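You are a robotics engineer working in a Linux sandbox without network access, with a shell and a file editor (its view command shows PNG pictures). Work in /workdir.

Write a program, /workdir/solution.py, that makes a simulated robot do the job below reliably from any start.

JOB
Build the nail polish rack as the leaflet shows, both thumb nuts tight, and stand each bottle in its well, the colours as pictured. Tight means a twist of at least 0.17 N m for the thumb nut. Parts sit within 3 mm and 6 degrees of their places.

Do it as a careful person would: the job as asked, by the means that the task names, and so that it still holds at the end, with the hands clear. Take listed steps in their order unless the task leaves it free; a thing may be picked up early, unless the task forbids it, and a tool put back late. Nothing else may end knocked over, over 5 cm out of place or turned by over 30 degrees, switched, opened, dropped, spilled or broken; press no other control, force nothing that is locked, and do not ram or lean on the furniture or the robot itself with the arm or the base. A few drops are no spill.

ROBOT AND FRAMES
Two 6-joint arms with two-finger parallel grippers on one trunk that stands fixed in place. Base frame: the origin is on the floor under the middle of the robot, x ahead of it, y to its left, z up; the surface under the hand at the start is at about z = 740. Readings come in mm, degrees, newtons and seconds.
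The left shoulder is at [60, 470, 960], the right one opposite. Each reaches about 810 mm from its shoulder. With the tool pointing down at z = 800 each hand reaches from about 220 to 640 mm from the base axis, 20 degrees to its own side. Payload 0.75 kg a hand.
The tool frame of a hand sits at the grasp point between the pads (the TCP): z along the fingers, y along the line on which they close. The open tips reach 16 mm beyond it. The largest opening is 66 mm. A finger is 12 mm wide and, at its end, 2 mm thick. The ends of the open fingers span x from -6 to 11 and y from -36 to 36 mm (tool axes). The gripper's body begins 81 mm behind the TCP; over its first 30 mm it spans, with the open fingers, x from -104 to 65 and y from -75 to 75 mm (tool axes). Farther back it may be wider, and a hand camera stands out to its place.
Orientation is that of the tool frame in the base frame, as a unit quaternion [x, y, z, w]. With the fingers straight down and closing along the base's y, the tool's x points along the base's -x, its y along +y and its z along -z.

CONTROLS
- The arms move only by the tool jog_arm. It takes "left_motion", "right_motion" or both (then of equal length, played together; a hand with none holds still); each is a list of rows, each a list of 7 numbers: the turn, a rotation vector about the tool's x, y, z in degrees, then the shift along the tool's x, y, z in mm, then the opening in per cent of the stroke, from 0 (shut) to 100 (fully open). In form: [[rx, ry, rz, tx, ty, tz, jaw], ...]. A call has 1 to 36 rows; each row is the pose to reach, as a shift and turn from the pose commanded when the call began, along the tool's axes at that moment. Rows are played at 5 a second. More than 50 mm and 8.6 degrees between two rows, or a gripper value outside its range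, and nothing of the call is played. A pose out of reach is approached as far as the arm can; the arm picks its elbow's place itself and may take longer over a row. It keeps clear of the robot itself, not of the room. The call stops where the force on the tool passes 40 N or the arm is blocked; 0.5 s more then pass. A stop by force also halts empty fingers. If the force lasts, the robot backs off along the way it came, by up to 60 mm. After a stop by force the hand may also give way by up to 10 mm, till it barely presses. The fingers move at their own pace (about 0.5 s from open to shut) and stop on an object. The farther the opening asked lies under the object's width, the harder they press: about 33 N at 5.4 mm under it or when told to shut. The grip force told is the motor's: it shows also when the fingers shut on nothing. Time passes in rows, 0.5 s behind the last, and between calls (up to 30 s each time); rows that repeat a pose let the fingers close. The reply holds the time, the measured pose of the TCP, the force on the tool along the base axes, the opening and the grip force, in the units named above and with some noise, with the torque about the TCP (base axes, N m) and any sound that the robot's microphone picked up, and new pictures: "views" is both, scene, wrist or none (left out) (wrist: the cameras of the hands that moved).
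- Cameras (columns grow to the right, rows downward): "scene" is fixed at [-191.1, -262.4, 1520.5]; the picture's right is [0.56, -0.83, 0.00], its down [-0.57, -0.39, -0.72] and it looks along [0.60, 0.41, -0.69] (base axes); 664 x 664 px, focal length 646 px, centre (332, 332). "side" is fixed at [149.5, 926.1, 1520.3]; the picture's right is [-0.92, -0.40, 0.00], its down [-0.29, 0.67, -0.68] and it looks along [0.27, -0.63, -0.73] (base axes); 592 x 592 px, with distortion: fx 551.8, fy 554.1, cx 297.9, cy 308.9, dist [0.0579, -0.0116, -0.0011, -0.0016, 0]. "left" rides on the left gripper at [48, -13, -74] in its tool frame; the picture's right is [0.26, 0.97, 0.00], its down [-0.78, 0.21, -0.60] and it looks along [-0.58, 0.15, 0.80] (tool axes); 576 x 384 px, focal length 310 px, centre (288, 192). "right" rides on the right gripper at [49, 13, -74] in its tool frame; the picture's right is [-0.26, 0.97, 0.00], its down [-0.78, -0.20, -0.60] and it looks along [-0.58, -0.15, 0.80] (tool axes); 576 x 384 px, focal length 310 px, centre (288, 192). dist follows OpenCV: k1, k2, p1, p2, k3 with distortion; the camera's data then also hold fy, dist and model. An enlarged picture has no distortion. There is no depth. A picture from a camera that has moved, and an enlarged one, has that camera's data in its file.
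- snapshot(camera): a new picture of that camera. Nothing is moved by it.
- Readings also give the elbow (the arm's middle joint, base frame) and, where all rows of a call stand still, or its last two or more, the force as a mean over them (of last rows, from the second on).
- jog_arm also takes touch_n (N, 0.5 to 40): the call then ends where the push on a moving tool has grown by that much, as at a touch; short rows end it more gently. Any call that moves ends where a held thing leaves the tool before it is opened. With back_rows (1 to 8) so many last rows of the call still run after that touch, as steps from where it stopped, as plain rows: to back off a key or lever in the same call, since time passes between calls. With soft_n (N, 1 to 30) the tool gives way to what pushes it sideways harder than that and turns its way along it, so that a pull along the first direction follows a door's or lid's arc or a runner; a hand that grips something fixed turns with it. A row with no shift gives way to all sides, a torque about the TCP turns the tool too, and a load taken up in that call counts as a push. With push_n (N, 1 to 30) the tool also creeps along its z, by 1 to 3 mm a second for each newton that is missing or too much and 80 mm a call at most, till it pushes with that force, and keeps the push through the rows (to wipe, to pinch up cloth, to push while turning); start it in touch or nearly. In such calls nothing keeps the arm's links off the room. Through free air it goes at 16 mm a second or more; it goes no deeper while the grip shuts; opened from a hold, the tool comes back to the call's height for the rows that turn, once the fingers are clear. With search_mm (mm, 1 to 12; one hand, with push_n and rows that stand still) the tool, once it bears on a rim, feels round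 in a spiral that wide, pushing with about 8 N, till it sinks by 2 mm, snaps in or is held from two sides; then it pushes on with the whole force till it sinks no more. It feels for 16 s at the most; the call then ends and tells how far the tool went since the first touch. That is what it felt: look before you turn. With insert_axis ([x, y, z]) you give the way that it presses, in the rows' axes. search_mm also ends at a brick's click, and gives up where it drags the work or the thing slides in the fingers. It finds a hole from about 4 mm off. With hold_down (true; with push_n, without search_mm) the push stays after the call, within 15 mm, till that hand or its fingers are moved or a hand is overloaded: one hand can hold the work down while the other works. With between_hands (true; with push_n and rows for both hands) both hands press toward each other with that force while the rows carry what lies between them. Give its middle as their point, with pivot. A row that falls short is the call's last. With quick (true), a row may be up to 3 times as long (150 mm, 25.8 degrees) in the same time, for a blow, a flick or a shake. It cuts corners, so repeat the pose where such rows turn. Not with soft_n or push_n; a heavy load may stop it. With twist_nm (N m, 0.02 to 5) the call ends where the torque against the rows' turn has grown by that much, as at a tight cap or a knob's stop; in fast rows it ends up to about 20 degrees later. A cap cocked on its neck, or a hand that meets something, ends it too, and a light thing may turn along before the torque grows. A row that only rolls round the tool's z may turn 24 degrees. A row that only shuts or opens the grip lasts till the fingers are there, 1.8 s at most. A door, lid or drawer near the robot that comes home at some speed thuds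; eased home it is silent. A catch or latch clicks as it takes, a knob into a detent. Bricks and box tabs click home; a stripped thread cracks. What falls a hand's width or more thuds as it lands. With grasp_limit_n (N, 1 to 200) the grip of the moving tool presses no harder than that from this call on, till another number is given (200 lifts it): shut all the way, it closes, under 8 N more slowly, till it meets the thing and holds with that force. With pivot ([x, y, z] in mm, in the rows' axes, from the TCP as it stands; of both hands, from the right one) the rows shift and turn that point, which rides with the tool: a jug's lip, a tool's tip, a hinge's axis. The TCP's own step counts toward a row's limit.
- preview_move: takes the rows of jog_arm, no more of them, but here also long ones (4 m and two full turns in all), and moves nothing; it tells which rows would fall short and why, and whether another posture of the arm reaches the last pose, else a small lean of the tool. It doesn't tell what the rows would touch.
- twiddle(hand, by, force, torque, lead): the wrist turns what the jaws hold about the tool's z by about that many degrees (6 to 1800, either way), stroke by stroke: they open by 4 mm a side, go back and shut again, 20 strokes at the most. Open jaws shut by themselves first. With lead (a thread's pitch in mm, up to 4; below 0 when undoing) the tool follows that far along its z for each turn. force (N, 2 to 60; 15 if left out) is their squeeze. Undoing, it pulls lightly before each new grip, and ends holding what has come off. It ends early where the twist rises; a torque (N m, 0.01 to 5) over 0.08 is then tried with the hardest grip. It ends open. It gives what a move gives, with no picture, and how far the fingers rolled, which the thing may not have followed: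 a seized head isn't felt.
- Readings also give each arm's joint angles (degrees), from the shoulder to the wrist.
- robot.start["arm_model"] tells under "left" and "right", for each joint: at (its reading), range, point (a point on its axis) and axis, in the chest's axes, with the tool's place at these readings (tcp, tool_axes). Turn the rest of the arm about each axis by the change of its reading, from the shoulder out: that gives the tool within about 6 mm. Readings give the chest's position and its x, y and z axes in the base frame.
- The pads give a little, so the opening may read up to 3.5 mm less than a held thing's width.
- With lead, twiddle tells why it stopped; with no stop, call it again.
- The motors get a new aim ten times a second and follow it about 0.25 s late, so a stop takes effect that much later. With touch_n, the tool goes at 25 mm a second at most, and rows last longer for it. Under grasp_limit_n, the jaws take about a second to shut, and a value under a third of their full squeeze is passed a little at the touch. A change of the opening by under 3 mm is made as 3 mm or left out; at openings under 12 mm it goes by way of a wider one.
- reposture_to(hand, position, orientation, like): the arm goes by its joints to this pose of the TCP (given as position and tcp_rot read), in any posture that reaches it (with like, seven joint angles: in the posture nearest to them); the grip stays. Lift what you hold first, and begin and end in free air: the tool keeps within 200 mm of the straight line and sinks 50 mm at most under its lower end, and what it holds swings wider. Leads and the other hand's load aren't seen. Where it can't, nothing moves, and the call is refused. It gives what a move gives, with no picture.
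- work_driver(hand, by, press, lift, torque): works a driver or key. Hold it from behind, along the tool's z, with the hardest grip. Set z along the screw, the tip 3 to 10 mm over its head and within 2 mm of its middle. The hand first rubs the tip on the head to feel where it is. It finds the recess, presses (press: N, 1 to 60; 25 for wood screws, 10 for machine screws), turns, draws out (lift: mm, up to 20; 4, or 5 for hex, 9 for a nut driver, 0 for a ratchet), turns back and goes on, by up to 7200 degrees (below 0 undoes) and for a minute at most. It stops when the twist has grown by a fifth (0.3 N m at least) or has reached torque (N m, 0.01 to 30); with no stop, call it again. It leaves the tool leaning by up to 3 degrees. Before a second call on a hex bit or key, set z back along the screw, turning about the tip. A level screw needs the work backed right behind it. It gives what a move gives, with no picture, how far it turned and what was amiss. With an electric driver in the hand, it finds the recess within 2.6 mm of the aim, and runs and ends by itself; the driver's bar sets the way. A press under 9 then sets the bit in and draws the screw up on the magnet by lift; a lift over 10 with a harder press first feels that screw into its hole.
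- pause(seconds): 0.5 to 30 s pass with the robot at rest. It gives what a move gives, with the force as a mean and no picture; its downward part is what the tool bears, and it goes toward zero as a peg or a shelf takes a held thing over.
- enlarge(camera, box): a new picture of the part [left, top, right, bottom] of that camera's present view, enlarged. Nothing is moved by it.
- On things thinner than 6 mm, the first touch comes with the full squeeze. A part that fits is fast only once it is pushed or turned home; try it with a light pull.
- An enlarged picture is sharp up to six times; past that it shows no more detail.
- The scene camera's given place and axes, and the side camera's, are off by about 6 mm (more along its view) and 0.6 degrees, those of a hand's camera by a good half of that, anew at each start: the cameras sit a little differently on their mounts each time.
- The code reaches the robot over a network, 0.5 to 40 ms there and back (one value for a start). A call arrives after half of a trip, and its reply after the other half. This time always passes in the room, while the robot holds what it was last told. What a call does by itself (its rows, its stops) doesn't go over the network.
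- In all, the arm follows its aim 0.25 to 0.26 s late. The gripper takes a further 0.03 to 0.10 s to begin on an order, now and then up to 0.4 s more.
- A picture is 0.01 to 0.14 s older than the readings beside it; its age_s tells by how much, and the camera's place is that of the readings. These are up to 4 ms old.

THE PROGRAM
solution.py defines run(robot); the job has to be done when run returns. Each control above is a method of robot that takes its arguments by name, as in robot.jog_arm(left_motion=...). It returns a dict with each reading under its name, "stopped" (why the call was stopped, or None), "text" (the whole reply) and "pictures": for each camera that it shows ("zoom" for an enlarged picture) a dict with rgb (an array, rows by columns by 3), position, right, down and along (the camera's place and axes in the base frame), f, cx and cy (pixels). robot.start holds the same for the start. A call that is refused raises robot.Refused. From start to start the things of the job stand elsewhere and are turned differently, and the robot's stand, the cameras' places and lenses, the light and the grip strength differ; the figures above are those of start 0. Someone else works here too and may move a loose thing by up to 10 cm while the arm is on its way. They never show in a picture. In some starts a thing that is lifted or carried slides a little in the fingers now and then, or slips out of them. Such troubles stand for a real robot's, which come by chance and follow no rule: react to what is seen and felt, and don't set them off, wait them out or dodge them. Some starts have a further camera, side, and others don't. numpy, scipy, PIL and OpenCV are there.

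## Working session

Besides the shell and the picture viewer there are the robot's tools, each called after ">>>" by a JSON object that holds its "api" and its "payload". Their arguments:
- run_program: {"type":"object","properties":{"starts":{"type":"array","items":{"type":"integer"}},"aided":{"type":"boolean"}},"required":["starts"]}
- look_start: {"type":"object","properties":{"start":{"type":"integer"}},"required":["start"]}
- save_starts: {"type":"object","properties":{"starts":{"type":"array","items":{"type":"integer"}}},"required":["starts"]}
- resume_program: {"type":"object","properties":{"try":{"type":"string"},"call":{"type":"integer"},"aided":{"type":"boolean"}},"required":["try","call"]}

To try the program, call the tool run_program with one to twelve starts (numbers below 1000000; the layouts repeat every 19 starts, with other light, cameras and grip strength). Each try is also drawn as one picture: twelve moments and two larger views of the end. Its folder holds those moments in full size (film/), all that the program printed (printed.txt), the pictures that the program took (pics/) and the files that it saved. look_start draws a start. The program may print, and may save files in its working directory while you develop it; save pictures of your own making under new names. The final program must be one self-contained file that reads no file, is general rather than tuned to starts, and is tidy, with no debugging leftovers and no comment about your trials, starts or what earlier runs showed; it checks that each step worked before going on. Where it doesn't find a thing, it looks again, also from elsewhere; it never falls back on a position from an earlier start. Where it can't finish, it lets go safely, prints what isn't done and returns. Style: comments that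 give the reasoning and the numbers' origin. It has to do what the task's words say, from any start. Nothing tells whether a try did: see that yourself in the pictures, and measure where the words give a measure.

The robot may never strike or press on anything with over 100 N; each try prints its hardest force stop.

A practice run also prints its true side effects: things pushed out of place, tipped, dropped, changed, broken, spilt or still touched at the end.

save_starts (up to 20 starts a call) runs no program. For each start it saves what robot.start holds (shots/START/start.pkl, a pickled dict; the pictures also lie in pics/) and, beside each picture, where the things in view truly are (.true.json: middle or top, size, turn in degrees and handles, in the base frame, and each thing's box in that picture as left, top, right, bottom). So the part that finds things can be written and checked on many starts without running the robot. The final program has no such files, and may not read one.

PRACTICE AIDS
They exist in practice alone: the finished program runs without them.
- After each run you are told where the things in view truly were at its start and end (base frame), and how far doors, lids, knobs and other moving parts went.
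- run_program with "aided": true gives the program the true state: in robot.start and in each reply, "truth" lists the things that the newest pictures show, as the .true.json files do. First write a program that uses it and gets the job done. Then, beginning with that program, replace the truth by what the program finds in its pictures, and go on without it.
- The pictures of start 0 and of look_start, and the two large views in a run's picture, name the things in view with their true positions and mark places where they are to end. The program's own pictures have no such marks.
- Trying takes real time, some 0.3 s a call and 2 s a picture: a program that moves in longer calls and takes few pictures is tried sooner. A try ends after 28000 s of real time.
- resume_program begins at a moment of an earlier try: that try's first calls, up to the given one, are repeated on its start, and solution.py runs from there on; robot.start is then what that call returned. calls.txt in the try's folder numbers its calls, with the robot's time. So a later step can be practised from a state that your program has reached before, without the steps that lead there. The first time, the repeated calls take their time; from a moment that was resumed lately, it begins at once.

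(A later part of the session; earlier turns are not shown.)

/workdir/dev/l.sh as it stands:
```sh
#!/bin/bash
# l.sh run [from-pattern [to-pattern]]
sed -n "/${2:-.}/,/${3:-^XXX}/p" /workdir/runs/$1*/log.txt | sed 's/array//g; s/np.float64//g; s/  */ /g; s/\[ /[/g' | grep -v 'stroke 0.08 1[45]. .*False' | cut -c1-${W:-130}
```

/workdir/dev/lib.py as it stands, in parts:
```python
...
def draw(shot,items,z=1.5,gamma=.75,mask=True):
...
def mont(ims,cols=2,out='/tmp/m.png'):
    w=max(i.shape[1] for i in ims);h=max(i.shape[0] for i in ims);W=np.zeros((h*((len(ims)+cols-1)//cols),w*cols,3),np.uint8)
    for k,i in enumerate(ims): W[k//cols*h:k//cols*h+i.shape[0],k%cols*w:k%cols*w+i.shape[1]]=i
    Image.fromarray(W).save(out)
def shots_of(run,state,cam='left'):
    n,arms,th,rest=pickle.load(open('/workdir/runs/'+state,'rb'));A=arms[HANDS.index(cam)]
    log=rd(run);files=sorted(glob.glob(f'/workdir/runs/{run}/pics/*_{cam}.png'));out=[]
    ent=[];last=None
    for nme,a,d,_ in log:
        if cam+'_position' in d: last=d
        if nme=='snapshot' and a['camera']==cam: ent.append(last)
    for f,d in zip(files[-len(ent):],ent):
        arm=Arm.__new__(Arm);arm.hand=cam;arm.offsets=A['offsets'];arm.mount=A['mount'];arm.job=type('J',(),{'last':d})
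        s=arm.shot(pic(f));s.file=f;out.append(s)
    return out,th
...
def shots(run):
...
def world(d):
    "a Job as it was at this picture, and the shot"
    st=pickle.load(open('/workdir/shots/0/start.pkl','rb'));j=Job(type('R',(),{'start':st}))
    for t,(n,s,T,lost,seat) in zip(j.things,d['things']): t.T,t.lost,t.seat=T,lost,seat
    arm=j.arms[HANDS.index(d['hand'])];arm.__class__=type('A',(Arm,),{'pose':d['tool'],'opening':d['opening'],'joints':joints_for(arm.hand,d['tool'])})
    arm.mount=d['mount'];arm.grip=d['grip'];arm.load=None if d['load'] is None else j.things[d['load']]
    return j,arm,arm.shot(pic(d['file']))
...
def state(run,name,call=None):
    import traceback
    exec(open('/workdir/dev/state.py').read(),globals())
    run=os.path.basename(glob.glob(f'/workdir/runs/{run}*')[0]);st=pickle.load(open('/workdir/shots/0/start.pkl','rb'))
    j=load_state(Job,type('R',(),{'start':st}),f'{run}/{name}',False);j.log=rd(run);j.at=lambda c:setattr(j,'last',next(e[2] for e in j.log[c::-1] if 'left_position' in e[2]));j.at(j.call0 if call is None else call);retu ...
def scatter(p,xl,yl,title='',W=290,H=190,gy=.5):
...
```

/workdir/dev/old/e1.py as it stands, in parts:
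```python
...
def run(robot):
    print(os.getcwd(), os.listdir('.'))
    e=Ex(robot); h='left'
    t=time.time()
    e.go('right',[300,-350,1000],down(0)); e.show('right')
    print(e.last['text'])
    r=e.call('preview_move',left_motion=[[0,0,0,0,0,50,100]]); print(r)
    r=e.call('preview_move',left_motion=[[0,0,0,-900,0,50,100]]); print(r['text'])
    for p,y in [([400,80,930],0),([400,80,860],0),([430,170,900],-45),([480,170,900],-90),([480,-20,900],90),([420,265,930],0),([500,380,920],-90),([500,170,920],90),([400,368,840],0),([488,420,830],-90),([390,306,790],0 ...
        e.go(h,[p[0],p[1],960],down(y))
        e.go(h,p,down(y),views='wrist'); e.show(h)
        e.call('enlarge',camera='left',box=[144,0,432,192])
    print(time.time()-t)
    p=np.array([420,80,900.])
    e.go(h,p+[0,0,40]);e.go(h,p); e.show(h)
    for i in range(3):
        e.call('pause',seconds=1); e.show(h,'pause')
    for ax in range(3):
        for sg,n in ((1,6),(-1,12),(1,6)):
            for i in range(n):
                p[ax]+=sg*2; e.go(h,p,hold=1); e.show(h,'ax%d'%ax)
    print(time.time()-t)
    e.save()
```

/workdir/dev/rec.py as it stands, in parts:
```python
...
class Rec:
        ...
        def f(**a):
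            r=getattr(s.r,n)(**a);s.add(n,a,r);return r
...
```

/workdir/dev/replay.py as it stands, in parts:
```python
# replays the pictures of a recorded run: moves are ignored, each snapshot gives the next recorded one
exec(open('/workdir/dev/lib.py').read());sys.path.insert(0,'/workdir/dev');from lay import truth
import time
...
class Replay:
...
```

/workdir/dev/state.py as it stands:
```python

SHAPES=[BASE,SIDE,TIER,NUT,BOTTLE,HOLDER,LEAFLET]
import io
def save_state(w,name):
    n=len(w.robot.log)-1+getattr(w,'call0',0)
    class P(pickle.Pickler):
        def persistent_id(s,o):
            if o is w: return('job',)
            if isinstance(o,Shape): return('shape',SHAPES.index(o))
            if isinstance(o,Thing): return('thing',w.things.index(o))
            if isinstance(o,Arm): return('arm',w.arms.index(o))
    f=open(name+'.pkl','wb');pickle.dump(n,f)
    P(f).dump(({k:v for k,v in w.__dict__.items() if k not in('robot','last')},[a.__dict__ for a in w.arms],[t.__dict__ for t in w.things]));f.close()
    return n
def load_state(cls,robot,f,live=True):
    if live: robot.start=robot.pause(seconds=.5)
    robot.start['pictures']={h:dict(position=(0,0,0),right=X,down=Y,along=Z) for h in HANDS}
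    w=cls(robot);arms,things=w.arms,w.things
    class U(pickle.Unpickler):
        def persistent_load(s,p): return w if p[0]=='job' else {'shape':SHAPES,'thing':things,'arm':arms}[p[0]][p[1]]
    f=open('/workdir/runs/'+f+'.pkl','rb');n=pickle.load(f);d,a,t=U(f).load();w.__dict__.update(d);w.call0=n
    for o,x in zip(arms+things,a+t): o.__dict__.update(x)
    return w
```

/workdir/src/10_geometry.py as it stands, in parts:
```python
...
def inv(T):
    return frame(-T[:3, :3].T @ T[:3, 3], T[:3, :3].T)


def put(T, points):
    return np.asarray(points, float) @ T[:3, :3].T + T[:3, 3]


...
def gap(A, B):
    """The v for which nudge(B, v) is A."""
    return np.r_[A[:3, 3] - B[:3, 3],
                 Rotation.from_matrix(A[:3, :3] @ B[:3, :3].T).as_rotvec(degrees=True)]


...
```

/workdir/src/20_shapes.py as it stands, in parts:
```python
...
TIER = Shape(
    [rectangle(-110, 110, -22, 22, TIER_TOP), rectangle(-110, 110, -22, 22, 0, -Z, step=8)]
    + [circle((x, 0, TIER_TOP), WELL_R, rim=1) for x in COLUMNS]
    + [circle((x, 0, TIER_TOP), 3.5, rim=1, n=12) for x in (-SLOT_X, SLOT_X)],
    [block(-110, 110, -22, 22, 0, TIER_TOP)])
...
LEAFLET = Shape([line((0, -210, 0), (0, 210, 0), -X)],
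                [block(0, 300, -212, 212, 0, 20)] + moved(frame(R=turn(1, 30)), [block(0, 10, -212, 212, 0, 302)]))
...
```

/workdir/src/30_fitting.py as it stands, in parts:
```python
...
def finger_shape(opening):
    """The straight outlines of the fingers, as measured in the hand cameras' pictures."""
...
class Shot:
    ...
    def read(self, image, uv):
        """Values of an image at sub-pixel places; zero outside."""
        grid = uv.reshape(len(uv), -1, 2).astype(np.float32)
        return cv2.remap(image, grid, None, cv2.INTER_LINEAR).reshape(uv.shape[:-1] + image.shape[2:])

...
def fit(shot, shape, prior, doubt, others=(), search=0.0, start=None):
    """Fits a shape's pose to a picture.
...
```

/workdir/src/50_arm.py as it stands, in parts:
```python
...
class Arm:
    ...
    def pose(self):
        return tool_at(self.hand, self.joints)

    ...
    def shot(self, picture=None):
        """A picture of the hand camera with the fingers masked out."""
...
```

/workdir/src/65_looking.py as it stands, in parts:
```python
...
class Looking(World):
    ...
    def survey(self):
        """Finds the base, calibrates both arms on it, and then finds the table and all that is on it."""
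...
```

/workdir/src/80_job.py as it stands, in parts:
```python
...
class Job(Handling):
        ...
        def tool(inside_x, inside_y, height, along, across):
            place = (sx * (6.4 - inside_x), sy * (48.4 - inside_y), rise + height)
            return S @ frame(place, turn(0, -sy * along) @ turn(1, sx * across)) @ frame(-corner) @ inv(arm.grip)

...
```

>>> {"api": "run_program", "payload": {"starts": [78,82,85,87,89,91,92,93], "aided": true}}

```text
start 78: the program ran to its end; ended at 1940 s after 848 calls; force stops 0; side effects: none; picture: runs/033_start78/film.png
truly, at the start (base frame, mm): rack base middle [461.0, 119.0, 751.0], turned 99.0 degrees; stepped rack side middle [437.0, 433.0, 804.0], turned -70.0 degrees; rack tier middle [291.0, 380.0, 749.0], turned 74.0 degrees; stepped rack side middle [459.0, 371.0, 804.0], turned -70.0 degrees; rack tier middle [349.0, 568.0, 749.0], turned -163.0 degrees; red nail polish middle [384.0, -212.0, 779.0], turned -94.0 degrees; pink nail polish middle [443.0, -224.0, 779.0], turned -105.0 degrees; white nail polish middle [588.0, -70.0, 779.0], turned -34.0 degrees; orange nail polish middle [516.0, -161.0, 779.0], turned 85.0 degrees; yellow nail polish middle [309.0, -58.0, 779.0], turned -30.0 degrees; green nail polish middle [388.0, -57.0, 779.0], turned 9.0 degrees; blue nail polish middle [512.0, -60.0, 779.0], turned -87.0 degrees; purple nail polish middle [261.0, -309.0, 779.0], turned 5.0 degrees; black nail polish middle [329.0, -192.0, 779.0], turned 142.0 degrees; thumb nut middle [606.0, 125.0, 746.0], turned 157.0 degrees; thumb nut middle [285.0, 217.0, 746.0], turned 78.0 degrees
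truly, at the end (base frame, mm): rack base middle [461.0, 180.0, 751.0], turned 100.0 degrees; stepped rack side middle [456.0, 83.0, 808.0], turned 100.0 degrees; rack tier middle [416.0, 172.0, 847.0], turned 100.0 degrees; stepped rack side middle [423.0, 270.0, 808.0], turned 100.0 degrees; rack tier middle [463.0, 181.0, 801.0], turned 100.0 degrees; red nail polish middle [525.0, 141.0, 791.0], turned 6.0 degrees; pink nail polish middle [236.0, -26.0, 755.0], turned -59.0 degrees; white nail polish middle [588.0, -70.0, 779.0], turned -34.0 degrees; orange nail polish middle [473.0, 131.0, 839.0], turned -160.0 degrees; yellow nail polish middle [464.0, 180.0, 839.0], turned -109.0 degrees; green nail polish middle [456.0, 230.0, 839.0], turned -70.0 degrees; blue nail polish middle [425.0, 123.0, 885.0], turned -61.0 degrees; purple nail polish middle [416.0, 172.0, 885.0], turned 47.0 degrees; black nail polish middle [408.0, 221.0, 885.0], turned -178.0 degrees; thumb nut middle [400.0, 266.0, 862.0], turned 164.0 degrees; thumb nut middle [432.0, 79.0, 862.0], turned 50.0 degrees
108 s: the rack is not where it was
457 s: the left arm was stopped: stopped in row 1 (left hand): the held thing left the tool; the commanded pose is now t
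478 s: the left arm was stopped: stopped in row 4 (left hand): the held thing left the tool; the commanded pose is now t
501 s: the left arm was stopped: stopped in row 8 (left hand): the held thing left the tool; the commanded pose is now t
523 s: the nut lies the other way up
1303 s: the left arm was stopped: stopped in row 5 (left hand): the held thing left the tool; the commanded pose is now 
1416 s: not to be seen: pink bottle
1540 s: not to be seen: pink bottle
[848c 1940s] END
real 2745

start 82: the program ran to its end; ended at 306 s after 169 calls; force stops 6, the hardest at 48 N; side effects: none; picture: runs/033_start82/film.png
truly, at the start (base frame, mm): rack base middle [439.0, 56.0, 751.0], turned 92.0 degrees; stepped rack side middle [533.0, 301.0, 804.0], turned -103.0 degrees; rack tier middle [420.0, 375.0, 749.0], turned 0.0 degrees; stepped rack side middle [518.0, 237.0, 804.0], turned -103.0 degrees; rack tier middle [586.0, 479.0, 749.0], turned -24.0 degrees; red nail polish middle [571.0, -238.0, 779.0], turned 163.0 degrees; pink nail polish middle [477.0, -170.0, 779.0], turned 19.0 degrees; white nail polish middle [564.0, -107.0, 779.0], turned -3.0 degrees; orange nail polish middle [321.0, -219.0, 779.0], turned 154.0 degrees; yellow nail polish middle [459.0, -255.0, 779.0], turned -153.0 degrees; green nail polish middle [606.0, -27.0, 779.0], turned -165.0 degrees; blue nail polish middle [579.0, -186.0, 779.0], turned -102.0 degrees; purple nail polish middle [328.0, -358.0, 779.0], turned -173.0 degrees; black nail polish middle [357.0, -115.0, 779.0], turned 130.0 degrees; thumb nut middle [355.0, 439.0, 746.0], turned -105.0 degrees; thumb nut middle [277.0, 399.0, 746.0], turned -123.0 degrees
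truly, at the end (base frame, mm): rack base middle [309.0, 55.0, 751.0], turned 94.0 degrees; stepped rack side middle [296.0, -42.0, 808.0], turned 94.0 degrees; rack tier middle [420.0, 375.0, 749.0], turned 0.0 degrees; stepped rack side middle [281.0, 148.0, 808.0], turned 94.0 degrees; rack tier middle [586.0, 479.0, 749.0], turned -24.0 degrees; red nail polish middle [571.0, -238.0, 779.0], turned 163.0 degrees; pink nail polish middle [477.0, -170.0, 779.0], turned 19.0 degrees; white nail polish middle [564.0, -107.0, 779.0], turned -3.0 degrees; orange nail polish middle [321.0, -219.0, 779.0], turned 154.0 degrees; yellow nail polish middle [459.0, -255.0, 779.0], turned -153.0 degrees; green nail polish middle [606.0, -27.0, 779.0], turned -165.0 degrees; blue nail polish middle [579.0, -186.0, 779.0], turned -102.0 degrees; purple nail polish middle [328.0, -358.0, 779.0], turned -173.0 degrees; black nail polish middle [357.0, -115.0, 779.0], turned 130.0 degrees; thumb nut middle [355.0, 439.0, 746.0], turned -105.0 degrees; thumb nut middle [277.0, 399.0, 746.0], turned -123.0 degrees
249 s: the left arm was stopped: stopped in row 1 (left hand): the force on the tool passed its limit at 40 N (the readi
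258 s: the left arm was stopped: stopped in row 3 (left hand): the force on the tool passed its limit at 44 N (the readi
268 s: the left arm was stopped: stopped in row 3 (left hand): the force on the tool passed its limit at 40 N (the readi
276 s: the left arm was stopped: stopped in row 3 (left hand): the force on the tool passed its limit at 42 N (the readi
288 s: the left arm was stopped: stopped in row 3 (left hand): the force on the tool passed its limit at 48 N (the readi
297 s: the left arm was stopped: stopped in row 2 (left hand): the force on the tool passed its limit at 44 N (the readi
[169c 306s] END
real 399

start 85: the program ran to its end; ended at 1285 s after 667 calls; force stops 0; side effects: none; picture: runs/033_start85/film.png
truly, at the start (base frame, mm): rack base middle [430.0, -10.0, 751.0], turned -80.0 degrees; stepped rack side middle [518.0, 236.0, 804.0], turned -84.0 degrees; rack tier middle [396.0, 325.0, 749.0], turned 12.0 degrees; stepped rack side middle [525.0, 170.0, 804.0], turned -84.0 degrees; rack tier middle [495.0, 500.0, 749.0], turned -33.0 degrees; red nail polish middle [367.0, -175.0, 779.0], turned 126.0 degrees; pink nail polish middle [249.0, -219.0, 779.0], turned 158.0 degrees; white nail polish middle [569.0, -237.0, 779.0], turned -77.0 degrees; orange nail polish middle [461.0, -293.0, 779.0], turned -38.0 degrees; yellow nail polish middle [462.0, -510.0, 779.0], turned -113.0 degrees; green nail polish middle [575.0, -419.0, 779.0], turned -5.0 degrees; blue nail polish middle [334.0, -339.0, 779.0], turned 29.0 degrees; purple nail polish middle [279.0, 20.0, 779.0], turned -107.0 degrees; black nail polish middle [314.0, -258.0, 779.0], turned -79.0 degrees; thumb nut middle [609.0, 53.0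, 746.0], turned 89.0 degrees; thumb nut middle [319.0, 246.0, 746.0], turned 125.0 degrees
truly, at the end (base frame, mm): rack base middle [330.0, 129.0, 751.0], turned -81.0 degrees; stepped rack side middle [336.0, 226.0, 808.0], turned -81.0 degrees; rack tier middle [327.0, 129.0, 801.0], turned -81.0 degrees; stepped rack side middle [366.0, 38.0, 808.0], turned -81.0 degrees; rack tier middle [375.0, 136.0, 847.0], turned -80.0 degrees; red nail polish middle [267.0, 168.0, 791.0], turned 180.0 degrees; pink nail polish middle [274.0, 120.0, 791.0], turned 168.0 degrees; white nail polish middle [282.0, 71.0, 791.0], turned -51.0 degrees; orange nail polish middle [319.0, 178.0, 839.0], turned 62.0 degrees; yellow nail polish middle [327.0, 129.0, 839.0], turned 17.0 degrees; green nail polish middle [336.0, 79.0, 839.0], turned 50.0 degrees; blue nail polish middle [367.0, 186.0, 885.0], turned 84.0 degrees; purple nail polish middle [375.0, 136.0, 885.0], turned -82.0 degrees; black nail polish middle [384.0, 87.0, 885.0], turned -38.0 degrees; thumb nut middle [390.0, 42.0, 862.0], turned 151.0 degrees; thumb nut middle [360.0, 230.0, 862.0], turned 111.0 degrees
[667c 1285s] END
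real 1795

start 87: the program ran to its end; ended at 1181 s after 632 calls; force stops 0; side effects: none; picture: runs/033_start87/film.png
truly, at the start (base frame, mm): rack base middle [535.0, 14.0, 751.0], turned -38.0 degrees; stepped rack side middle [554.0, 276.0, 804.0], turned -97.0 degrees; rack tier middle [511.0, 370.0, 749.0], turned -170.0 degrees; stepped rack side middle [546.0, 210.0, 804.0], turned -97.0 degrees; rack tier middle [399.0, 503.0, 749.0], turned -162.0 degrees; red nail polish middle [467.0, -265.0, 779.0], turned -100.0 degrees; pink nail polish middle [578.0, -221.0, 779.0], turned -1.0 degrees; white nail polish middle [652.0, -215.0, 779.0], turned -179.0 degrees; orange nail polish middle [416.0, -353.0, 779.0], turned 4.0 degrees; yellow nail polish middle [547.0, -316.0, 779.0], turned 153.0 degrees; green nail polish middle [387.0, -167.0, 779.0], turned -73.0 degrees; blue nail polish middle [702.0, -322.0, 779.0], turned 90.0 degrees; purple nail polish middle [485.0, -370.0, 779.0], turned -6.0 degrees; black nail polish middle [345.0, -261.0, 779.0], turned 151.0 degrees; thumb nut middle [313.0, -74.0, 746.0], turned -5.0 degrees; thumb nut middle [431.0, 188.0, 746.0], turned 179.0 degrees
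truly, at the end (base frame, mm): rack base middle [387.0, 113.0, 751.0], turned -14.0 degrees; stepped rack side middle [300.0, 157.0, 808.0], turned -14.0 degrees; rack tier middle [397.0, 158.0, 847.0], turned 167.0 degrees; stepped rack side middle [485.0, 112.0, 808.0], turned -14.0 degrees; rack tier middle [386.0, 112.0, 801.0], turned 166.0 degrees; red nail polish middle [325.0, 70.0, 791.0], turned -70.0 degrees; pink nail polish middle [374.0, 59.0, 791.0], turned 44.0 degrees; white nail polish middle [423.0, 47.0, 791.0], turned -149.0 degrees; orange nail polish middle [337.0, 123.0, 839.0], turned 20.0 degrees; yellow nail polish middle [386.0, 112.0, 839.0], turned 170.0 degrees; green nail polish middle [435.0, 100.0, 839.0], turned -95.0 degrees; blue nail polish middle [349.0, 170.0, 885.0], turned 153.0 degrees; purple nail polish middle [397.0, 159.0, 885.0], turned 55.0 degrees; black nail polish middle [446.0, 146.0, 885.0], turned -162.0 degrees; thumb nut middle [490.0, 136.0, 862.0], turned -12.0 degrees; thumb nut middle [305.0, 180.0, 862.0], turned 142.0 degrees
820 s: the way is out of reach
[632c 1181s] END
real 1645

start 89: the program ran to its end; ended at 1071 s after 564 calls; force stops 0; side effects: none; picture: runs/033_start89/film.png
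truly, at the start (base frame, mm): rack base middle [443.0, 122.0, 751.0], turned -89.0 degrees; stepped rack side middle [476.0, 362.0, 804.0], turned -91.0 degrees; rack tier middle [290.0, 314.0, 749.0], turned 5.0 degrees; stepped rack side middle [475.0, 296.0, 804.0], turned -91.0 degrees; rack tier middle [385.0, 607.0, 749.0], turned 175.0 degrees; red nail polish middle [389.0, -190.0, 779.0], turned -120.0 degrees; pink nail polish middle [360.0, -58.0, 779.0], turned -163.0 degrees; white nail polish middle [230.0, -259.0, 779.0], turned -101.0 degrees; orange nail polish middle [232.0, -165.0, 779.0], turned -1.0 degrees; yellow nail polish middle [486.0, -168.0, 779.0], turned 28.0 degrees; green nail polish middle [403.0, -129.0, 779.0], turned -36.0 degrees; blue nail polish middle [345.0, -282.0, 779.0], turned -160.0 degrees; purple nail polish middle [410.0, -58.0, 779.0], turned 103.0 degrees; black nail polish middle [471.0, -231.0, 779.0], turned 3.0 degrees; thumb nut middle [239.0, -47.0, 746.0], turned -34.0 degrees; thumb nut middle [297.0, 55.0, 746.0], turned -151.0 degrees
truly, at the end (base frame, mm): rack base middle [304.0, 111.0, 751.0], turned -89.0 degrees; stepped rack side middle [325.0, 206.0, 808.0], turned -90.0 degrees; rack tier middle [351.0, 112.0, 847.0], turned -89.0 degrees; stepped rack side middle [327.0, 16.0, 808.0], turned -89.0 degrees; rack tier middle [302.0, 112.0, 801.0], turned 91.0 degrees; red nail polish middle [247.0, 161.0, 791.0], turned -104.0 degrees; pink nail polish middle [248.0, 111.0, 791.0], turned -162.0 degrees; white nail polish middle [249.0, 61.0, 791.0], turned 20.0 degrees; orange nail polish middle [302.0, 161.0, 839.0], turned 45.0 degrees; yellow nail polish middle [302.0, 112.0, 839.0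], turned 58.0 degrees; green nail polish middle [303.0, 62.0, 839.0], turned -50.0 degrees; blue nail polish middle [351.0, 161.0, 885.0], turned -100.0 degrees; purple nail polish middle [352.0, 112.0, 885.0], turned 148.0 degrees; black nail polish middle [352.0, 63.0, 885.0], turned 33.0 degrees; thumb nut middle [351.0, 16.0, 862.0], turned -25.0 degrees; thumb nut middle [349.0, 207.0, 862.0], turned -160.0 degrees
[564c 1071s] END
real 1613

start 91: the program ran to its end; ended at 1112 s after 595 calls; force stops 0; side effects: none; picture: runs/033_start91/film.png
truly, at the start (base frame, mm): rack base middle [414.0, -2.0, 751.0], turned -89.0 degrees; stepped rack side middle [552.0, 248.0, 804.0], turned -107.0 degrees; rack tier middle [396.0, 338.0, 749.0], turned 3.0 degrees; stepped rack side middle [533.0, 185.0, 804.0], turned -107.0 degrees; rack tier middle [412.0, 431.0, 749.0], turned 13.0 degrees; red nail polish middle [497.0, -219.0, 779.0], turned -30.0 degrees; pink nail polish middle [661.0, -316.0, 779.0], turned -31.0 degrees; white nail polish middle [565.0, -205.0, 779.0], turned -79.0 degrees; orange nail polish middle [268.0, -321.0, 779.0], turned 66.0 degrees; yellow nail polish middle [477.0, -371.0, 779.0], turned -41.0 degrees; green nail polish middle [551.0, -94.0, 779.0], turned -91.0 degrees; blue nail polish middle [584.0, 99.0, 779.0], turned 139.0 degrees; purple nail polish middle [275.0, -165.0, 779.0], turned -94.0 degrees; black nail polish middle [377.0, -316.0, 779.0], turned 105.0 degrees; thumb nut middle [571.0, -19.0, 746.0], turned 166.0 degrees; thumb nut middle [256.0, 86.0, 746.0], turned 95.0 degrees
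truly, at the end (base frame, mm): rack base middle [309.0, 101.0, 751.0], turned -87.0 degrees; stepped rack side middle [327.0, 196.0, 808.0], turned -88.0 degrees; rack tier middle [355.0, 103.0, 847.0], turned -88.0 degrees; stepped rack side middle [335.0, 7.0, 808.0], turned -88.0 degrees; rack tier middle [307.0, 101.0, 801.0], turned -88.0 degrees; red nail polish middle [251.0, 148.0, 791.0], turned 3.0 degrees; pink nail polish middle [253.0, 98.0, 791.0], turned 16.0 degrees; white nail polish middle [255.0, 48.0, 791.0], turned -61.0 degrees; orange nail polish middle [305.0, 151.0, 839.0], turned 144.0 degrees; yellow nail polish middle [308.0, 100.0, 839.0], turned -8.0 degrees; green nail polish middle [310.0, 51.0, 839.0], turned -103.0 degrees; blue nail polish middle [353.0, 152.0, 885.0], turned 127.0 degrees; purple nail polish middle [354.0, 103.0, 885.0], turned -76.0 degrees; black nail polish middle [358.0, 53.0, 885.0], turned 138.0 degrees; thumb nut middle [359.0, 8.0, 862.0], turned -19.0 degrees; thumb nut middle [351.0, 197.0, 862.0], turned 77.0 degrees
[595c 1112s] END
real 1673

start 92: the program ran to its end; ended at 1285 s after 684 calls; force stops 0; side effects: none; picture: runs/033_start92/film.png
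truly, at the start (base frame, mm): rack base middle [482.0, 79.0, 751.0], turned -87.0 degrees; stepped rack side middle [500.0, 298.0, 804.0], turned -90.0 degrees; rack tier middle [488.0, 368.0, 749.0], turned -5.0 degrees; stepped rack side middle [500.0, 232.0, 804.0], turned -90.0 degrees; rack tier middle [437.0, 508.0, 749.0], turned 44.0 degrees; red nail polish middle [252.0, 122.0, 779.0], turned -121.0 degrees; pink nail polish middle [490.0, -138.0, 779.0], turned -144.0 degrees; white nail polish middle [606.0, -299.0, 779.0], turned -172.0 degrees; orange nail polish middle [301.0, -129.0, 779.0], turned 168.0 degrees; yellow nail polish middle [306.0, -344.0, 779.0], turned -33.0 degrees; green nail polish middle [318.0, -34.0, 779.0], turned 27.0 degrees; blue nail polish middle [428.0, -128.0, 779.0], turned 73.0 degrees; purple nail polish middle [349.0, 84.0, 779.0], turned -159.0 degrees; black nail polish middle [493.0, -318.0, 779.0], turned 51.0 degrees; thumb nut middle [406.0, 306.0, 746.0], turned -101.0 degrees; thumb nut middle [316.0, 267.0, 746.0], turned 138.0 degrees
truly, at the end (base frame, mm): rack base middle [305.0, 110.0, 751.0], turned -89.0 degrees; stepped rack side middle [324.0, 205.0, 808.0], turned -89.0 degrees; rack tier middle [351.0, 110.0, 847.0], turned -89.0 degrees; stepped rack side middle [329.0, 16.0, 808.0], turned -89.0 degrees; rack tier middle [303.0, 110.0, 801.0], turned -89.0 degrees; red nail polish middle [248.0, 159.0, 791.0], turned 151.0 degrees; pink nail polish middle [249.0, 109.0, 791.0], turned -128.0 degrees; white nail polish middle [250.0, 58.0, 791.0], turned -141.0 degrees; orange nail polish middle [302.0, 160.0, 839.0], turned -146.0 degrees; yellow nail polish middle [303.0, 109.0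, 839.0], turned -32.0 degrees; green nail polish middle [304.0, 60.0, 839.0], turned 0.0 degrees; blue nail polish middle [351.0, 160.0, 885.0], turned 121.0 degrees; purple nail polish middle [352.0, 110.0, 885.0], turned -157.0 degrees; black nail polish middle [352.0, 60.0, 885.0], turned 97.0 degrees; thumb nut middle [348.0, 206.0, 862.0], turned -136.0 degrees; thumb nut middle [353.0, 16.0, 862.0], turned -53.0 degrees
189 s: the right arm was stopped: stopped in row 7 (right hand): the held thing left the tool; the commanded pose is now
[684c 1285s] END
real 1831

start 93: the program ran to its end; ended at 998 s after 513 calls; force stops 0; side effects: none; picture: runs/033_start93/film.png
truly, at the start (base frame, mm): rack base middle [423.0, -54.0, 751.0], turned 83.0 degrees; stepped rack side middle [467.0, 241.0, 804.0], turned -92.0 degrees; rack tier middle [386.0, 438.0, 749.0], turned 84.0 degrees; stepped rack side middle [465.0, 175.0, 804.0], turned -92.0 degrees; rack tier middle [598.0, 316.0, 749.0], turned 74.0 degrees; red nail polish middle [357.0, -434.0, 779.0], turned 98.0 degrees; pink nail polish middle [561.0, -68.0, 779.0], turned 155.0 degrees; white nail polish middle [491.0, -216.0, 779.0], turned -3.0 degrees; orange nail polish middle [342.0, -281.0, 779.0], turned -169.0 degrees; yellow nail polish middle [432.0, -217.0, 779.0], turned 68.0 degrees; green nail polish middle [391.0, -361.0, 779.0], turned 63.0 degrees; blue nail polish middle [595.0, -327.0, 779.0], turned -36.0 degrees; purple nail polish middle [259.0, -256.0, 779.0], turned 53.0 degrees; black nail polish middle [475.0, -273.0, 779.0], turned -166.0 degrees; thumb nut middle [254.0, 182.0, 746.0], turned -154.0 degrees; thumb nut middle [482.0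, 104.0, 746.0], turned -30.0 degrees
truly, at the end (base frame, mm): rack base middle [337.0, 43.0, 751.0], turned 72.0 degrees; stepped rack side middle [289.0, -41.0, 808.0], turned 72.0 degrees; rack tier middle [340.0, 42.0, 801.0], turned -107.0 degrees; stepped rack side middle [345.0, 140.0, 808.0], turned 72.0 degrees; rack tier middle [294.0, 57.0, 847.0], turned 73.0 degrees; red nail polish middle [376.0, -21.0, 791.0], turned 66.0 degrees; pink nail polish middle [392.0, 26.0, 791.0], turned -148.0 degrees; white nail polish middle [407.0, 74.0, 791.0], turned 54.0 degrees; orange nail polish middle [325.0, -5.0, 839.0], turned 144.0 degrees; yellow nail polish middle [341.0, 42.0, 839.0], turned 156.0 degrees; green nail polish middle [356.0, 90.0, 839.0], turned 135.0 degrees; blue nail polish middle [279.0, 9.0, 885.0], turned 6.0 degrees; purple nail polish middle [294.0, 57.0, 885.0], turned 66.0 degrees; black nail polish middle [309.0, 105.0, 885.0], turned -123.0 degrees; thumb nut middle [322.0, 147.0, 862.0], turned -49.0 degrees; thumb nut middle [266.0, -34.0, 862.0], turned 157.0 degrees
[513c 998s] END
real 1533
```

```bash
cd /workdir; W=200 dev/l.sh 033_start82 '==== 1' | head -60; W=170 dev/l.sh 033_start78 | grep -v 'grip\|stroke\|misfit\|entered\|home'
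```

```text
[94c 193s] ==== 1 side
[94c 193s] pick left side 0 [514.7 240.3]
 grip 0.66 85 [-0.1 1.8 -1.6 1.2 -0. 0.8]
 grip 0.76 91 [-0.1 0.8 -0. -0.7 -0.2 0.2]
entered side [-1.9 -0.2 4.5 -0.5 0. -0.1] -7.4 [-2.6, 4.7, -0.7]
home -1.5 [-9.0, 9.0, 11.5]
misfit side 0.9 124 [-0. -0.5 -2.7 -0.1 -0.9 -0.3]
[115c 233s] ==== 2 tier
[115c 233s] pick left tier 0 [413.5 379.3]
249 s: the left arm was stopped: stopped in row 1 (left hand): the force on the tool passed its limit at 40 N (the readings are from after the stop); the commanded pose is now the measured one
[126c 251s] pick left tier 0 [416.4 380.4]
258 s: the left arm was stopped: stopped in row 3 (left hand): the force on the tool passed its limit at 44 N (the readings are from after the stop); the commanded pose is now the measured one
[133c 260s] pick left tier 0 [416.5 380.4]
268 s: the left arm was stopped: stopped in row 3 (left hand): the force on the tool passed its limit at 40 N (the readings are from after the stop); the commanded pose is now the measured one
[142c 271s] pick left tier 0 [416.4 380.4]
276 s: the left arm was stopped: stopped in row 3 (left hand): the force on the tool passed its limit at 42 N (the readings are from after the stop); the commanded pose is now the measured one
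[148c 278s] pick left tier 0 [416.4 380.4]
288 s: the left arm was stopped: stopped in row 3 (left hand): the force on the tool passed its limit at 48 N (the readings are from after the stop); the commanded pose is now the measured one
[158c 290s] pick left tier 0 [416.3 380.4]
297 s: the left arm was stopped: stopped in row 2 (left hand): the force on the tool passed its limit at 44 N (the readings are from after the stop); the commanded pose is now the measured one
Not done: tier, tier, thumb nut, thumb nut, blue bottle, purple bottle, black bottle, orange bottle, yellow bottle, green bottle, red bottle, pink bottle, white bottle
[169c 306s] END
[0c 0s] ==== survey 
[45c 76s] lost [] [-0.5 -0. -0.1 1.1 0.9 -0.1] [0.2 0.2 0.1 -0.9 -0.2 -1.8]
[45c 76s] ==== place_base 
[45c 76s] slide_base [460.9 119.3] 99 -> [420. 140.] 99
108 s: the rack is not where it was
[49c 110s] find_lost ['base']
[51c 114s] ==== 0 side
[51c 114s] pick left side 0 [435.4 434. ]
[77c 174s] ==== 1 side
[77c 174s] pick left side 0 [457.7 371.9]
[99c 223s] ==== 2 tier
[99c 223s] pick left tier 0 [347.2 568.6]
[120c 262s] ==== 3 tier
[120c 262s] pick left tier 0 [289.5 379. ]
[142c 296s] ==== 4 thumb nut
[142c 296s] pick left thumb nut 0 [284.2 217.1]
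[201c 418s] ==== 5 thumb nut
[201c 418s] pick left thumb nut 20 [605.6 125.7]
[208c 431s] put_down left [332.5 80. ]
[215c 444s] pick left thumb nut 0 [334. 76.2]
457 s: the left arm was stopped: stopped in row 1 (left hand): the held thing left the tool; the commanded pose is now the measured one
[225c 460s] find_lost ['thumb nut']
[228c 466s] pick left thumb nut 0 [330.7 79.5]
478 s: the left arm was stopped: stopped in row 4 (left hand): the held thing left the tool; the commanded pose is now the measured one
[236c 481s] find_lost ['thumb nut']
[239c 487s] pick left thumb nut 0 [329.6 81. ]
501 s: the left arm was stopped: stopped in row 8 (left hand): the held thing left the tool; the commanded pose is now the measured one
[249c 504s] find_lost ['thumb nut']
[252c 509s] pick right thumb nut 20 [369.9 48.8]
523 s: the nut lies the other way up
[256c 525s] pick left thumb nut -134 [371.7 48.7]
[266c 576s] put_down left [287.5 138.5]
[274c 594s] pick left thumb nut 46 [287.1 137.4]
[281c 616s] put_down left [287.5 137.5]
[288c 632s] pick left thumb nut 0 [288.1 137.5]
[345c 754s] ==== 6 blue bottle
[345c 754s] pick right blue bottle 20 [512.8 -59.4]
[355c 789s] put_down right [272.5 10. ]
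[362c 802s] pick left blue bottle 0 [273.9 13.1]
[380c 837s] ==== 7 purple bottle
[380c 837s] pick right purple bottle 0 [262.1 -308.1]
[388c 853s] put_down right [272.5 10. ]
[395c 868s] pick left purple bottle 0 [272.4 10.5]
[414c 903s] ==== 8 black bottle
[414c 903s] pick right black bottle 0 [329.7 -190.7]
[422c 940s] put_down right [272.5 10. ]
[429c 954s] pick left black bottle 0 [273. 9.3]
[448c 991s] ==== 9 orange bottle
[448c 991s] pick right orange bottle 0 [516.1 -158.8]
[455c 1006s] put_down right [272.5 10. ]
[462c 1021s] pick left orange bottle 0 [273.3 12.2]
[487c 1075s] ==== 10 yellow bottle
[487c 1075s] pick left yellow bottle 10 [309.9 -58.3]
[512c 1116s] ==== 11 green bottle
[512c 1116s] pick left green bottle 20 [388.6 -56.6]
[531c 1151s] ==== 12 red bottle
[531c 1151s] pick right red bottle 0 [385.1 -212.4]
[538c 1188s] put_down right [272.5 -5. ]
[545c 1200s] pick left red bottle 0 [272.6 -1.3]
[572c 1255s] ==== 13 pink bottle
[572c 1255s] pick right pink bottle 0 [444. -225.]
[579c 1271s] put_down right [272.5 -5. ]
[586c 1283s] pick left pink bottle 0 [274.1 -3.2]
1303 s: the left arm was stopped: stopped in row 5 (left hand): the held thing left the tool; the commanded pose is now the measured one
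[596c 1306s] find_lost ['pink bottle']
1416 s: not to be seen: pink bottle
[647c 1416s] find_lost ['pink bottle']
1540 s: not to be seen: pink bottle
[697c 1540s] find_lost ['pink bottle']
1668 s: not to be seen: pink bottle
[747c 1668s] find_lost ['pink bottle']
1788 s: not to be seen: pink bottle
[797c 1788s] find_lost ['pink bottle']
1914 s: not to be seen: pink bottle
Not done: pink bottle, white bottle
[848c 1940s] END
```

View /workdir/runs/033_start82/film.png

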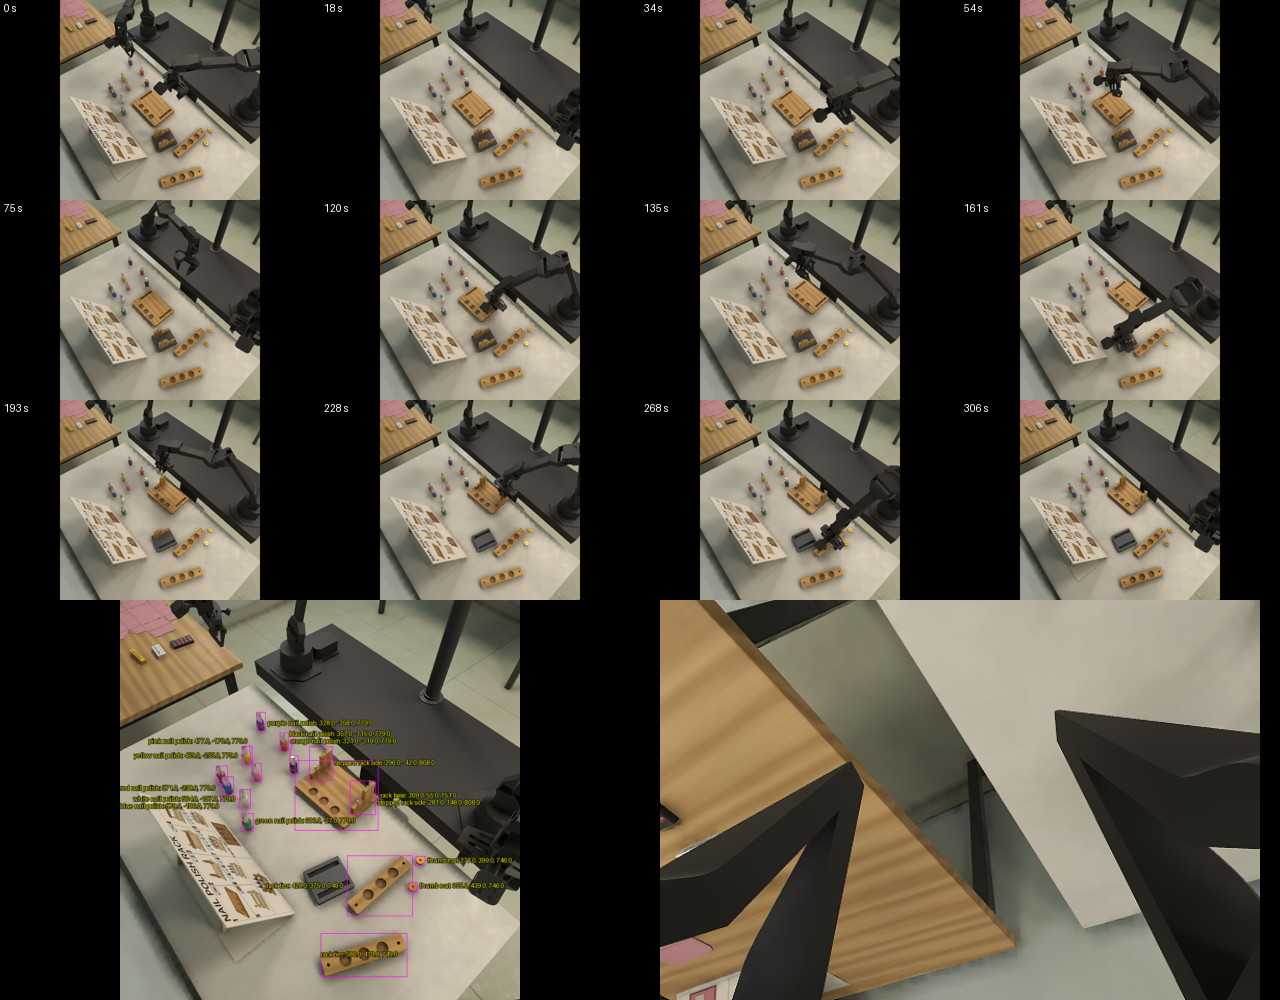

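```bash
cd /workdir; W=200 dev/l.sh 033_start82 . '==== 1' | head -30; cat > /tmp/a.py <<'E'
exec(open('/workdir/dev/lib.py').read())
j=state('033_start82','s_2');arm=j.left;print(arm.offsets,arm.bias,arm.play,gap(arm.mount,arm.given_mount))
for k in range(116,143):
    n,a,d,_=j.log[k]
    if 'left_position' not in d or n=='snapshot': continue
    j.at(k);print(k,n[:4],len(a.get('left_motion',[])),put(arm.pose,(0,0,16)),arm.pose[:3,2],arm.opening,d['left_contact_force'],(d['stopped'] or '')[:16])
S=shots('033_start82');ims=[]
for c in [c for c in sorted(S) if c>112][:4]:
    d=S[c];w,arm,sh=world(d);t=w.parts[2] if w.parts[2].T[1,3]<400 else w.parts[3];f=fit(sh,TIER,t.T,(8,8,8,2,2,5),(),10);print(c,f.T[:3,3],f.share)
    ims.append(draw(sh,[(t.shape,t.T) for t in w.things if t.T is not None and t.shape is not LEAFLET],z=1))
mont(ims,2)
E
python3 /tmp/a.py
```

```text
[0c 0s] ==== survey 
[45c 79s] lost [] [1. -1.2 0.7 -3. 1.5 0.4] [-0.5 -0.2 0.1 1.6 0.6 5.9]
[45c 79s] ==== place_base 
[45c 79s] slide_base [437.1 58.4] 92 -> [300. 60.] 92
slide [-86.7 -1.6 -1. ] [0.6 1.3 0.5] 0.0 0.7068965517241379 41 13.3 [6.3, -4.0, -3.4]
slide [-34.6 -3.4 -2.8] [0.7 1.2 1.1] 0.0238509084443308 0.7068965517241379 41 13.5 [5.2, -2.7, -3.6]
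slide [-6.4 -2.7 -2.3] [0.8 1.2 1.5] -0.9685646109120114 0.7413793103448276 43 13.5 [5.5, -4.2, -3.4]
[63c 134s] slid [306.6 58.9] 94 False
[63c 134s] ==== 0 side
[73c 153s] pick left side 0 [529.9 304.5]
 grip 0.54 67 [-0. 2.3 -1.9 0.7 -0.4 0.8]
 grip 0.31 40 [-0.9 1.5 -1.3 0. -0.7 -0.1]
entered side [-1.9 0.1 4.2 -0. -0.4 0.3] -7.5 [-2.7, 5.1, 0.7]
home -0.1 [-6.2, 11.9, 5.0]
misfit side 0.91 129 [1.1 0.1 -1.1 0.1 -1.2 0.2]
[94c 193s] ==== 1 side
[94c 193s] pick left side 0 [514.7 240.3]
 grip 0.66 85 [-0.1 1.8 -1.6 1.2 -0. 0.8]
 grip 0.76 91 [-0.1 0.8 -0. -0.7 -0.2 0.2]
entered side [-1.9 -0.2 4.5 -0.5 0. -0.1] -7.4 [-2.6, 4.7, -0.7]
home -1.5 [-9.0, 9.0, 11.5]
misfit side 0.9 124 [-0. -0.5 -2.7 -0.1 -0.9 -0.3]
[115c 233s] ==== 2 tier
[115c 233s] pick left tier 0 [413.5 379.3]
249 s: the left arm was stopped: stopped in row 1 (left hand): the force on the tool passed its limit at 40 N (the readings are from after the stop); the commanded pose is now the measured one
[126c 251s] pick left tier 0 [416.4 380.4]
258 s: the left arm was stopped: stopped in row 3 (left hand): the force on the tool passed its limit at 44 N (the readings are from after the stop); the commanded pose is now the measured one
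[133c 260s] pick left tier 0 [416.5 380.4]
268 s: the left arm was stopped: stopped in row 3 (left hand): the force on the tool passed its limit at 40 N (the readings are from after the stop); the commanded pose is now the measured one
[142c 271s] pick left tier 0 [416.4 380.4]
[ 0.83 -1.17  0.51 -2.95  1.58  0.06] [-0.12  0.04  0.02 -0.14 -0.2   0.05] [0.12 1.07 0.51 0.03 0.23 0.11] [ 1.86  1.09 -1.66  0.29  0.32  1.59]
116 jog_ 30 [401.73 380.29 794.65] [ 0. -0. -1.] 66.0 [-0.1, -0.6, 2.6] 
118 jog_ 4 [416.69 380.2  757.14] [-0. -0. -1.] 66.0 [-4.6, 0.7, 1.7] 
119 jog_ 5 [418.66 380.13 746.81] [ 0.01 -0.   -1.  ] 65.5 [-0.2, 1.5, 16.9] 
120 jog_ 3 [418.65 380.14 746.85] [ 0.01 -0.   -1.  ] 65.5 [-5.1, 2.9, 20.0] 
121 jog_ 3 [418.54 380.12 746.85] [ 0.01 -0.   -1.  ] 65.5 [-6.7, 3.3, 19.5] 
122 jog_ 3 [418.64 380.11 746.69] [ 0.01 -0.   -1.  ] 65.5 [-10.2, 3.9, 24.5] 
123 jog_ 3 [418.79 380.09 746.61] [ 0.01 -0.   -1.  ] 65.5 [-11.2, 4.6, 30.5] 
124 jog_ 3 [418.85 380.01 746.47] [ 0.01 -0.   -1.  ] 65.3 [-11.0, 5.3, 38.4] 
125 jog_ 3 [418.85 380.05 747.15] [ 0.01 -0.   -1.  ] 65.5 [-2.2, 2.8, 10.6] stopped in row 1
126 jog_ 8 [419.98 378.46 787.53] [ 0.01 -0.   -1.  ] 66.0 [-1.4, 0.1, -4.1] 
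127 repo 0 [417.9  378.38 781.84] [-0. -0. -1.] 66.0 [-2.9, 0.5, 0.5] 
128 jog_ 6 [401.92 380.28 782.62] [-0.02  0.   -1.  ] 66.0 [5.1, -0.4, -2.2] 
130 jog_ 3 [412.   379.54 749.74] [-0.02  0.01 -1.  ] 66.0 [-4.5, 0.1, 2.0] 
131 jog_ 4 [414.13 379.59 746.43] [-0.01 -0.   -1.  ] 65.3 [-9.9, 3.1, 35.5] 
132 jog_ 3 [414.29 379.28 747.15] [-0.01  0.   -1.  ] 65.8 [-1.8, 1.8, 10.6] stopped in row 3
133 jog_ 8 [418.54 378.16 792.18] [ 0.01 -0.   -1.  ] 66.0 [0.0, 0.0, -3.7] 
134 repo 0 [420.8  377.89 791.47] [ 0.02 -0.01 -1.  ] 66.0 [-0.2, 0.3, 2.2] 
135 jog_ 4 [404.46 381.25 786.27] [-0.01  0.   -1.  ] 66.0 [5.3, -1.1, -1.7] 
137 jog_ 3 [414.32 380.24 751.15] [-0.01  0.   -1.  ] 66.0 [-3.5, -0.1, 2.0] 
138 jog_ 4 [417.02 379.67 746.48] [ 0. -0. -1.] 65.5 [-5.8, 2.9, 29.5] 
139 jog_ 3 [417.02 379.64 746.41] [ 0. -0. -1.] 65.5 [-14.5, 3.8, 30.2] 
140 jog_ 3 [417.12 379.69 746.42] [ 0. -0. -1.] 65.5 [-13.9, 4.3, 34.7] 
141 jog_ 3 [417.09 379.72 746.95] [ 0. -0. -1.] 65.5 [-3.0, 1.9, 10.2] stopped in row 3
142 jog_ 8 [422.09 379.69 792.42] [ 0.02 -0.   -1.  ] 66.0 [0.1, 0.4, -2.5] 
115 [413.51 379.33 739.58] 0.0
117 [416.78 380.3  738.57] 1.0
129 [416.7  380.38 738.94] 0.9671052631578947
136 [416.6  380.31 739.22] 0.9865771812080537
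```

View /tmp/m.png

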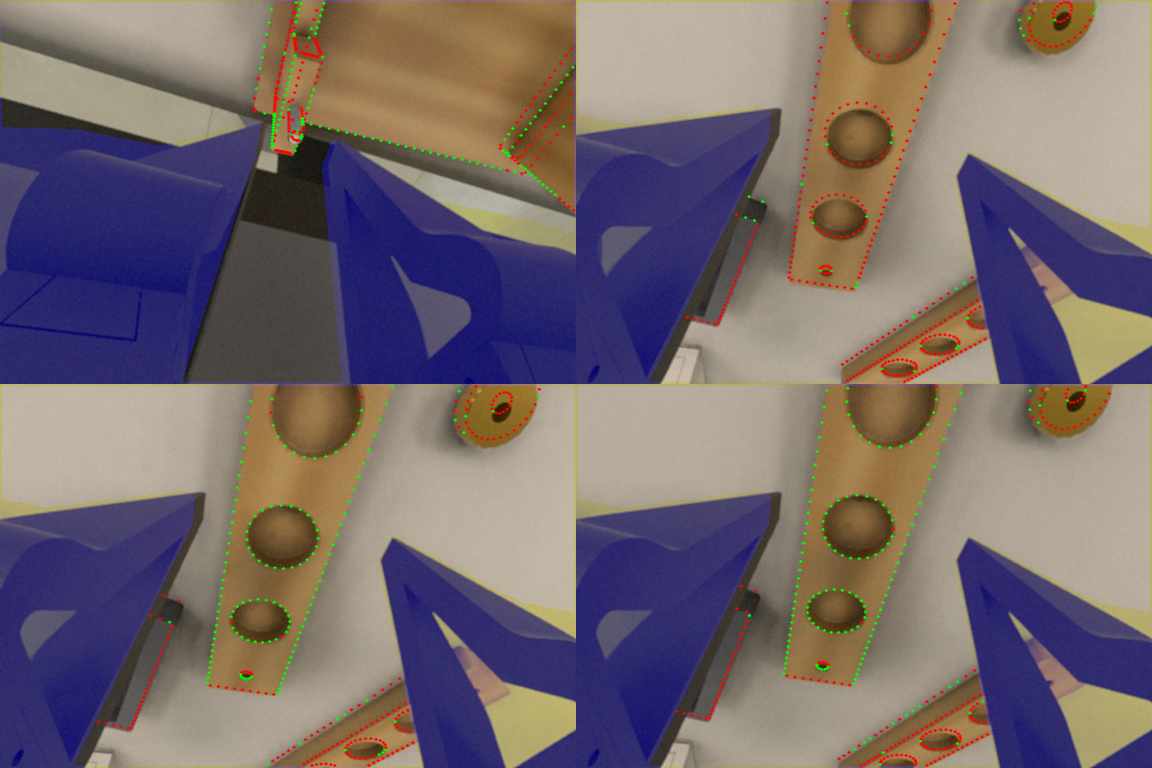

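```bash
cd /workdir; cat > /tmp/a.py <<'E'
exec(open('/workdir/dev/replay.py').read())
ims=[]
class J(RJob):
    def note_fingers(s,shot):
        n=len(s.sightings);old=s.note
        def note(sh,l,f):
            v=gap(sh.tool@inv(f.T)@sh.T,sh.tool@sh.arm.given_mount);g=gap(inv(f.T)@sh.T,sh.arm.given_mount)
            if sh.arm.hand=='left':
                print(round(f.share,2),f.count,g)
                if len(ims)<4: ims.append(draw(sh,[(finger_shape(sh.opening),f.T)],z=1.5,gamma=.5,mask=False)[120:500,100:800])
            old(sh,l,f)
        s.note=note;Job.note_fingers(s,shot);del s.note
        if len(s.sightings)==n and shot.arm.hand=='left': print('none')
j=J(Replay('033_start82'));j.find_parts=lambda *a:None;j.survey();print(gap(j.left.mount,j.left.given_mount),j.left.given_mount[:3,3],j.left.given_mount[:3,:3].T)
mont(ims,2)
E
python3 /tmp/a.py
```

```text
0.88 86 [ 2.01  0.39 -0.99 -0.11 -0.06  1.32]
0.77 75 [ 1.89  0.43 -0.74 -0.08  0.02  1.34]
0.84 82 [ 2.08 -0.11 -1.01 -0.27 -0.13  1.18]
none
none
0.8 78 [ 2.05 -0.16 -1.08 -0.34 -0.05  1.21]
0.88 86 [ 2.03  0.92 -0.88  0.09 -0.04  1.55]
0.88 86 [ 2.07  0.81 -1.14  0.03 -0.01  1.52]
0.9 88 [ 1.98  1.25 -1.06  0.2   0.05  1.68]
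0.86 84 [ 1.95  1.23 -1.12  0.29  0.07  1.62]
0.86 84 [ 1.93  1.4  -1.34  0.33  0.12  1.71]
[ 1.83  0.99 -1.44  0.2   0.25  1.55] [ 47.61 -13.41 -73.34] [[ 0.26  0.97  0.  ]
 [-0.78  0.21 -0.6 ]
 [-0.58  0.15  0.8 ]]
```

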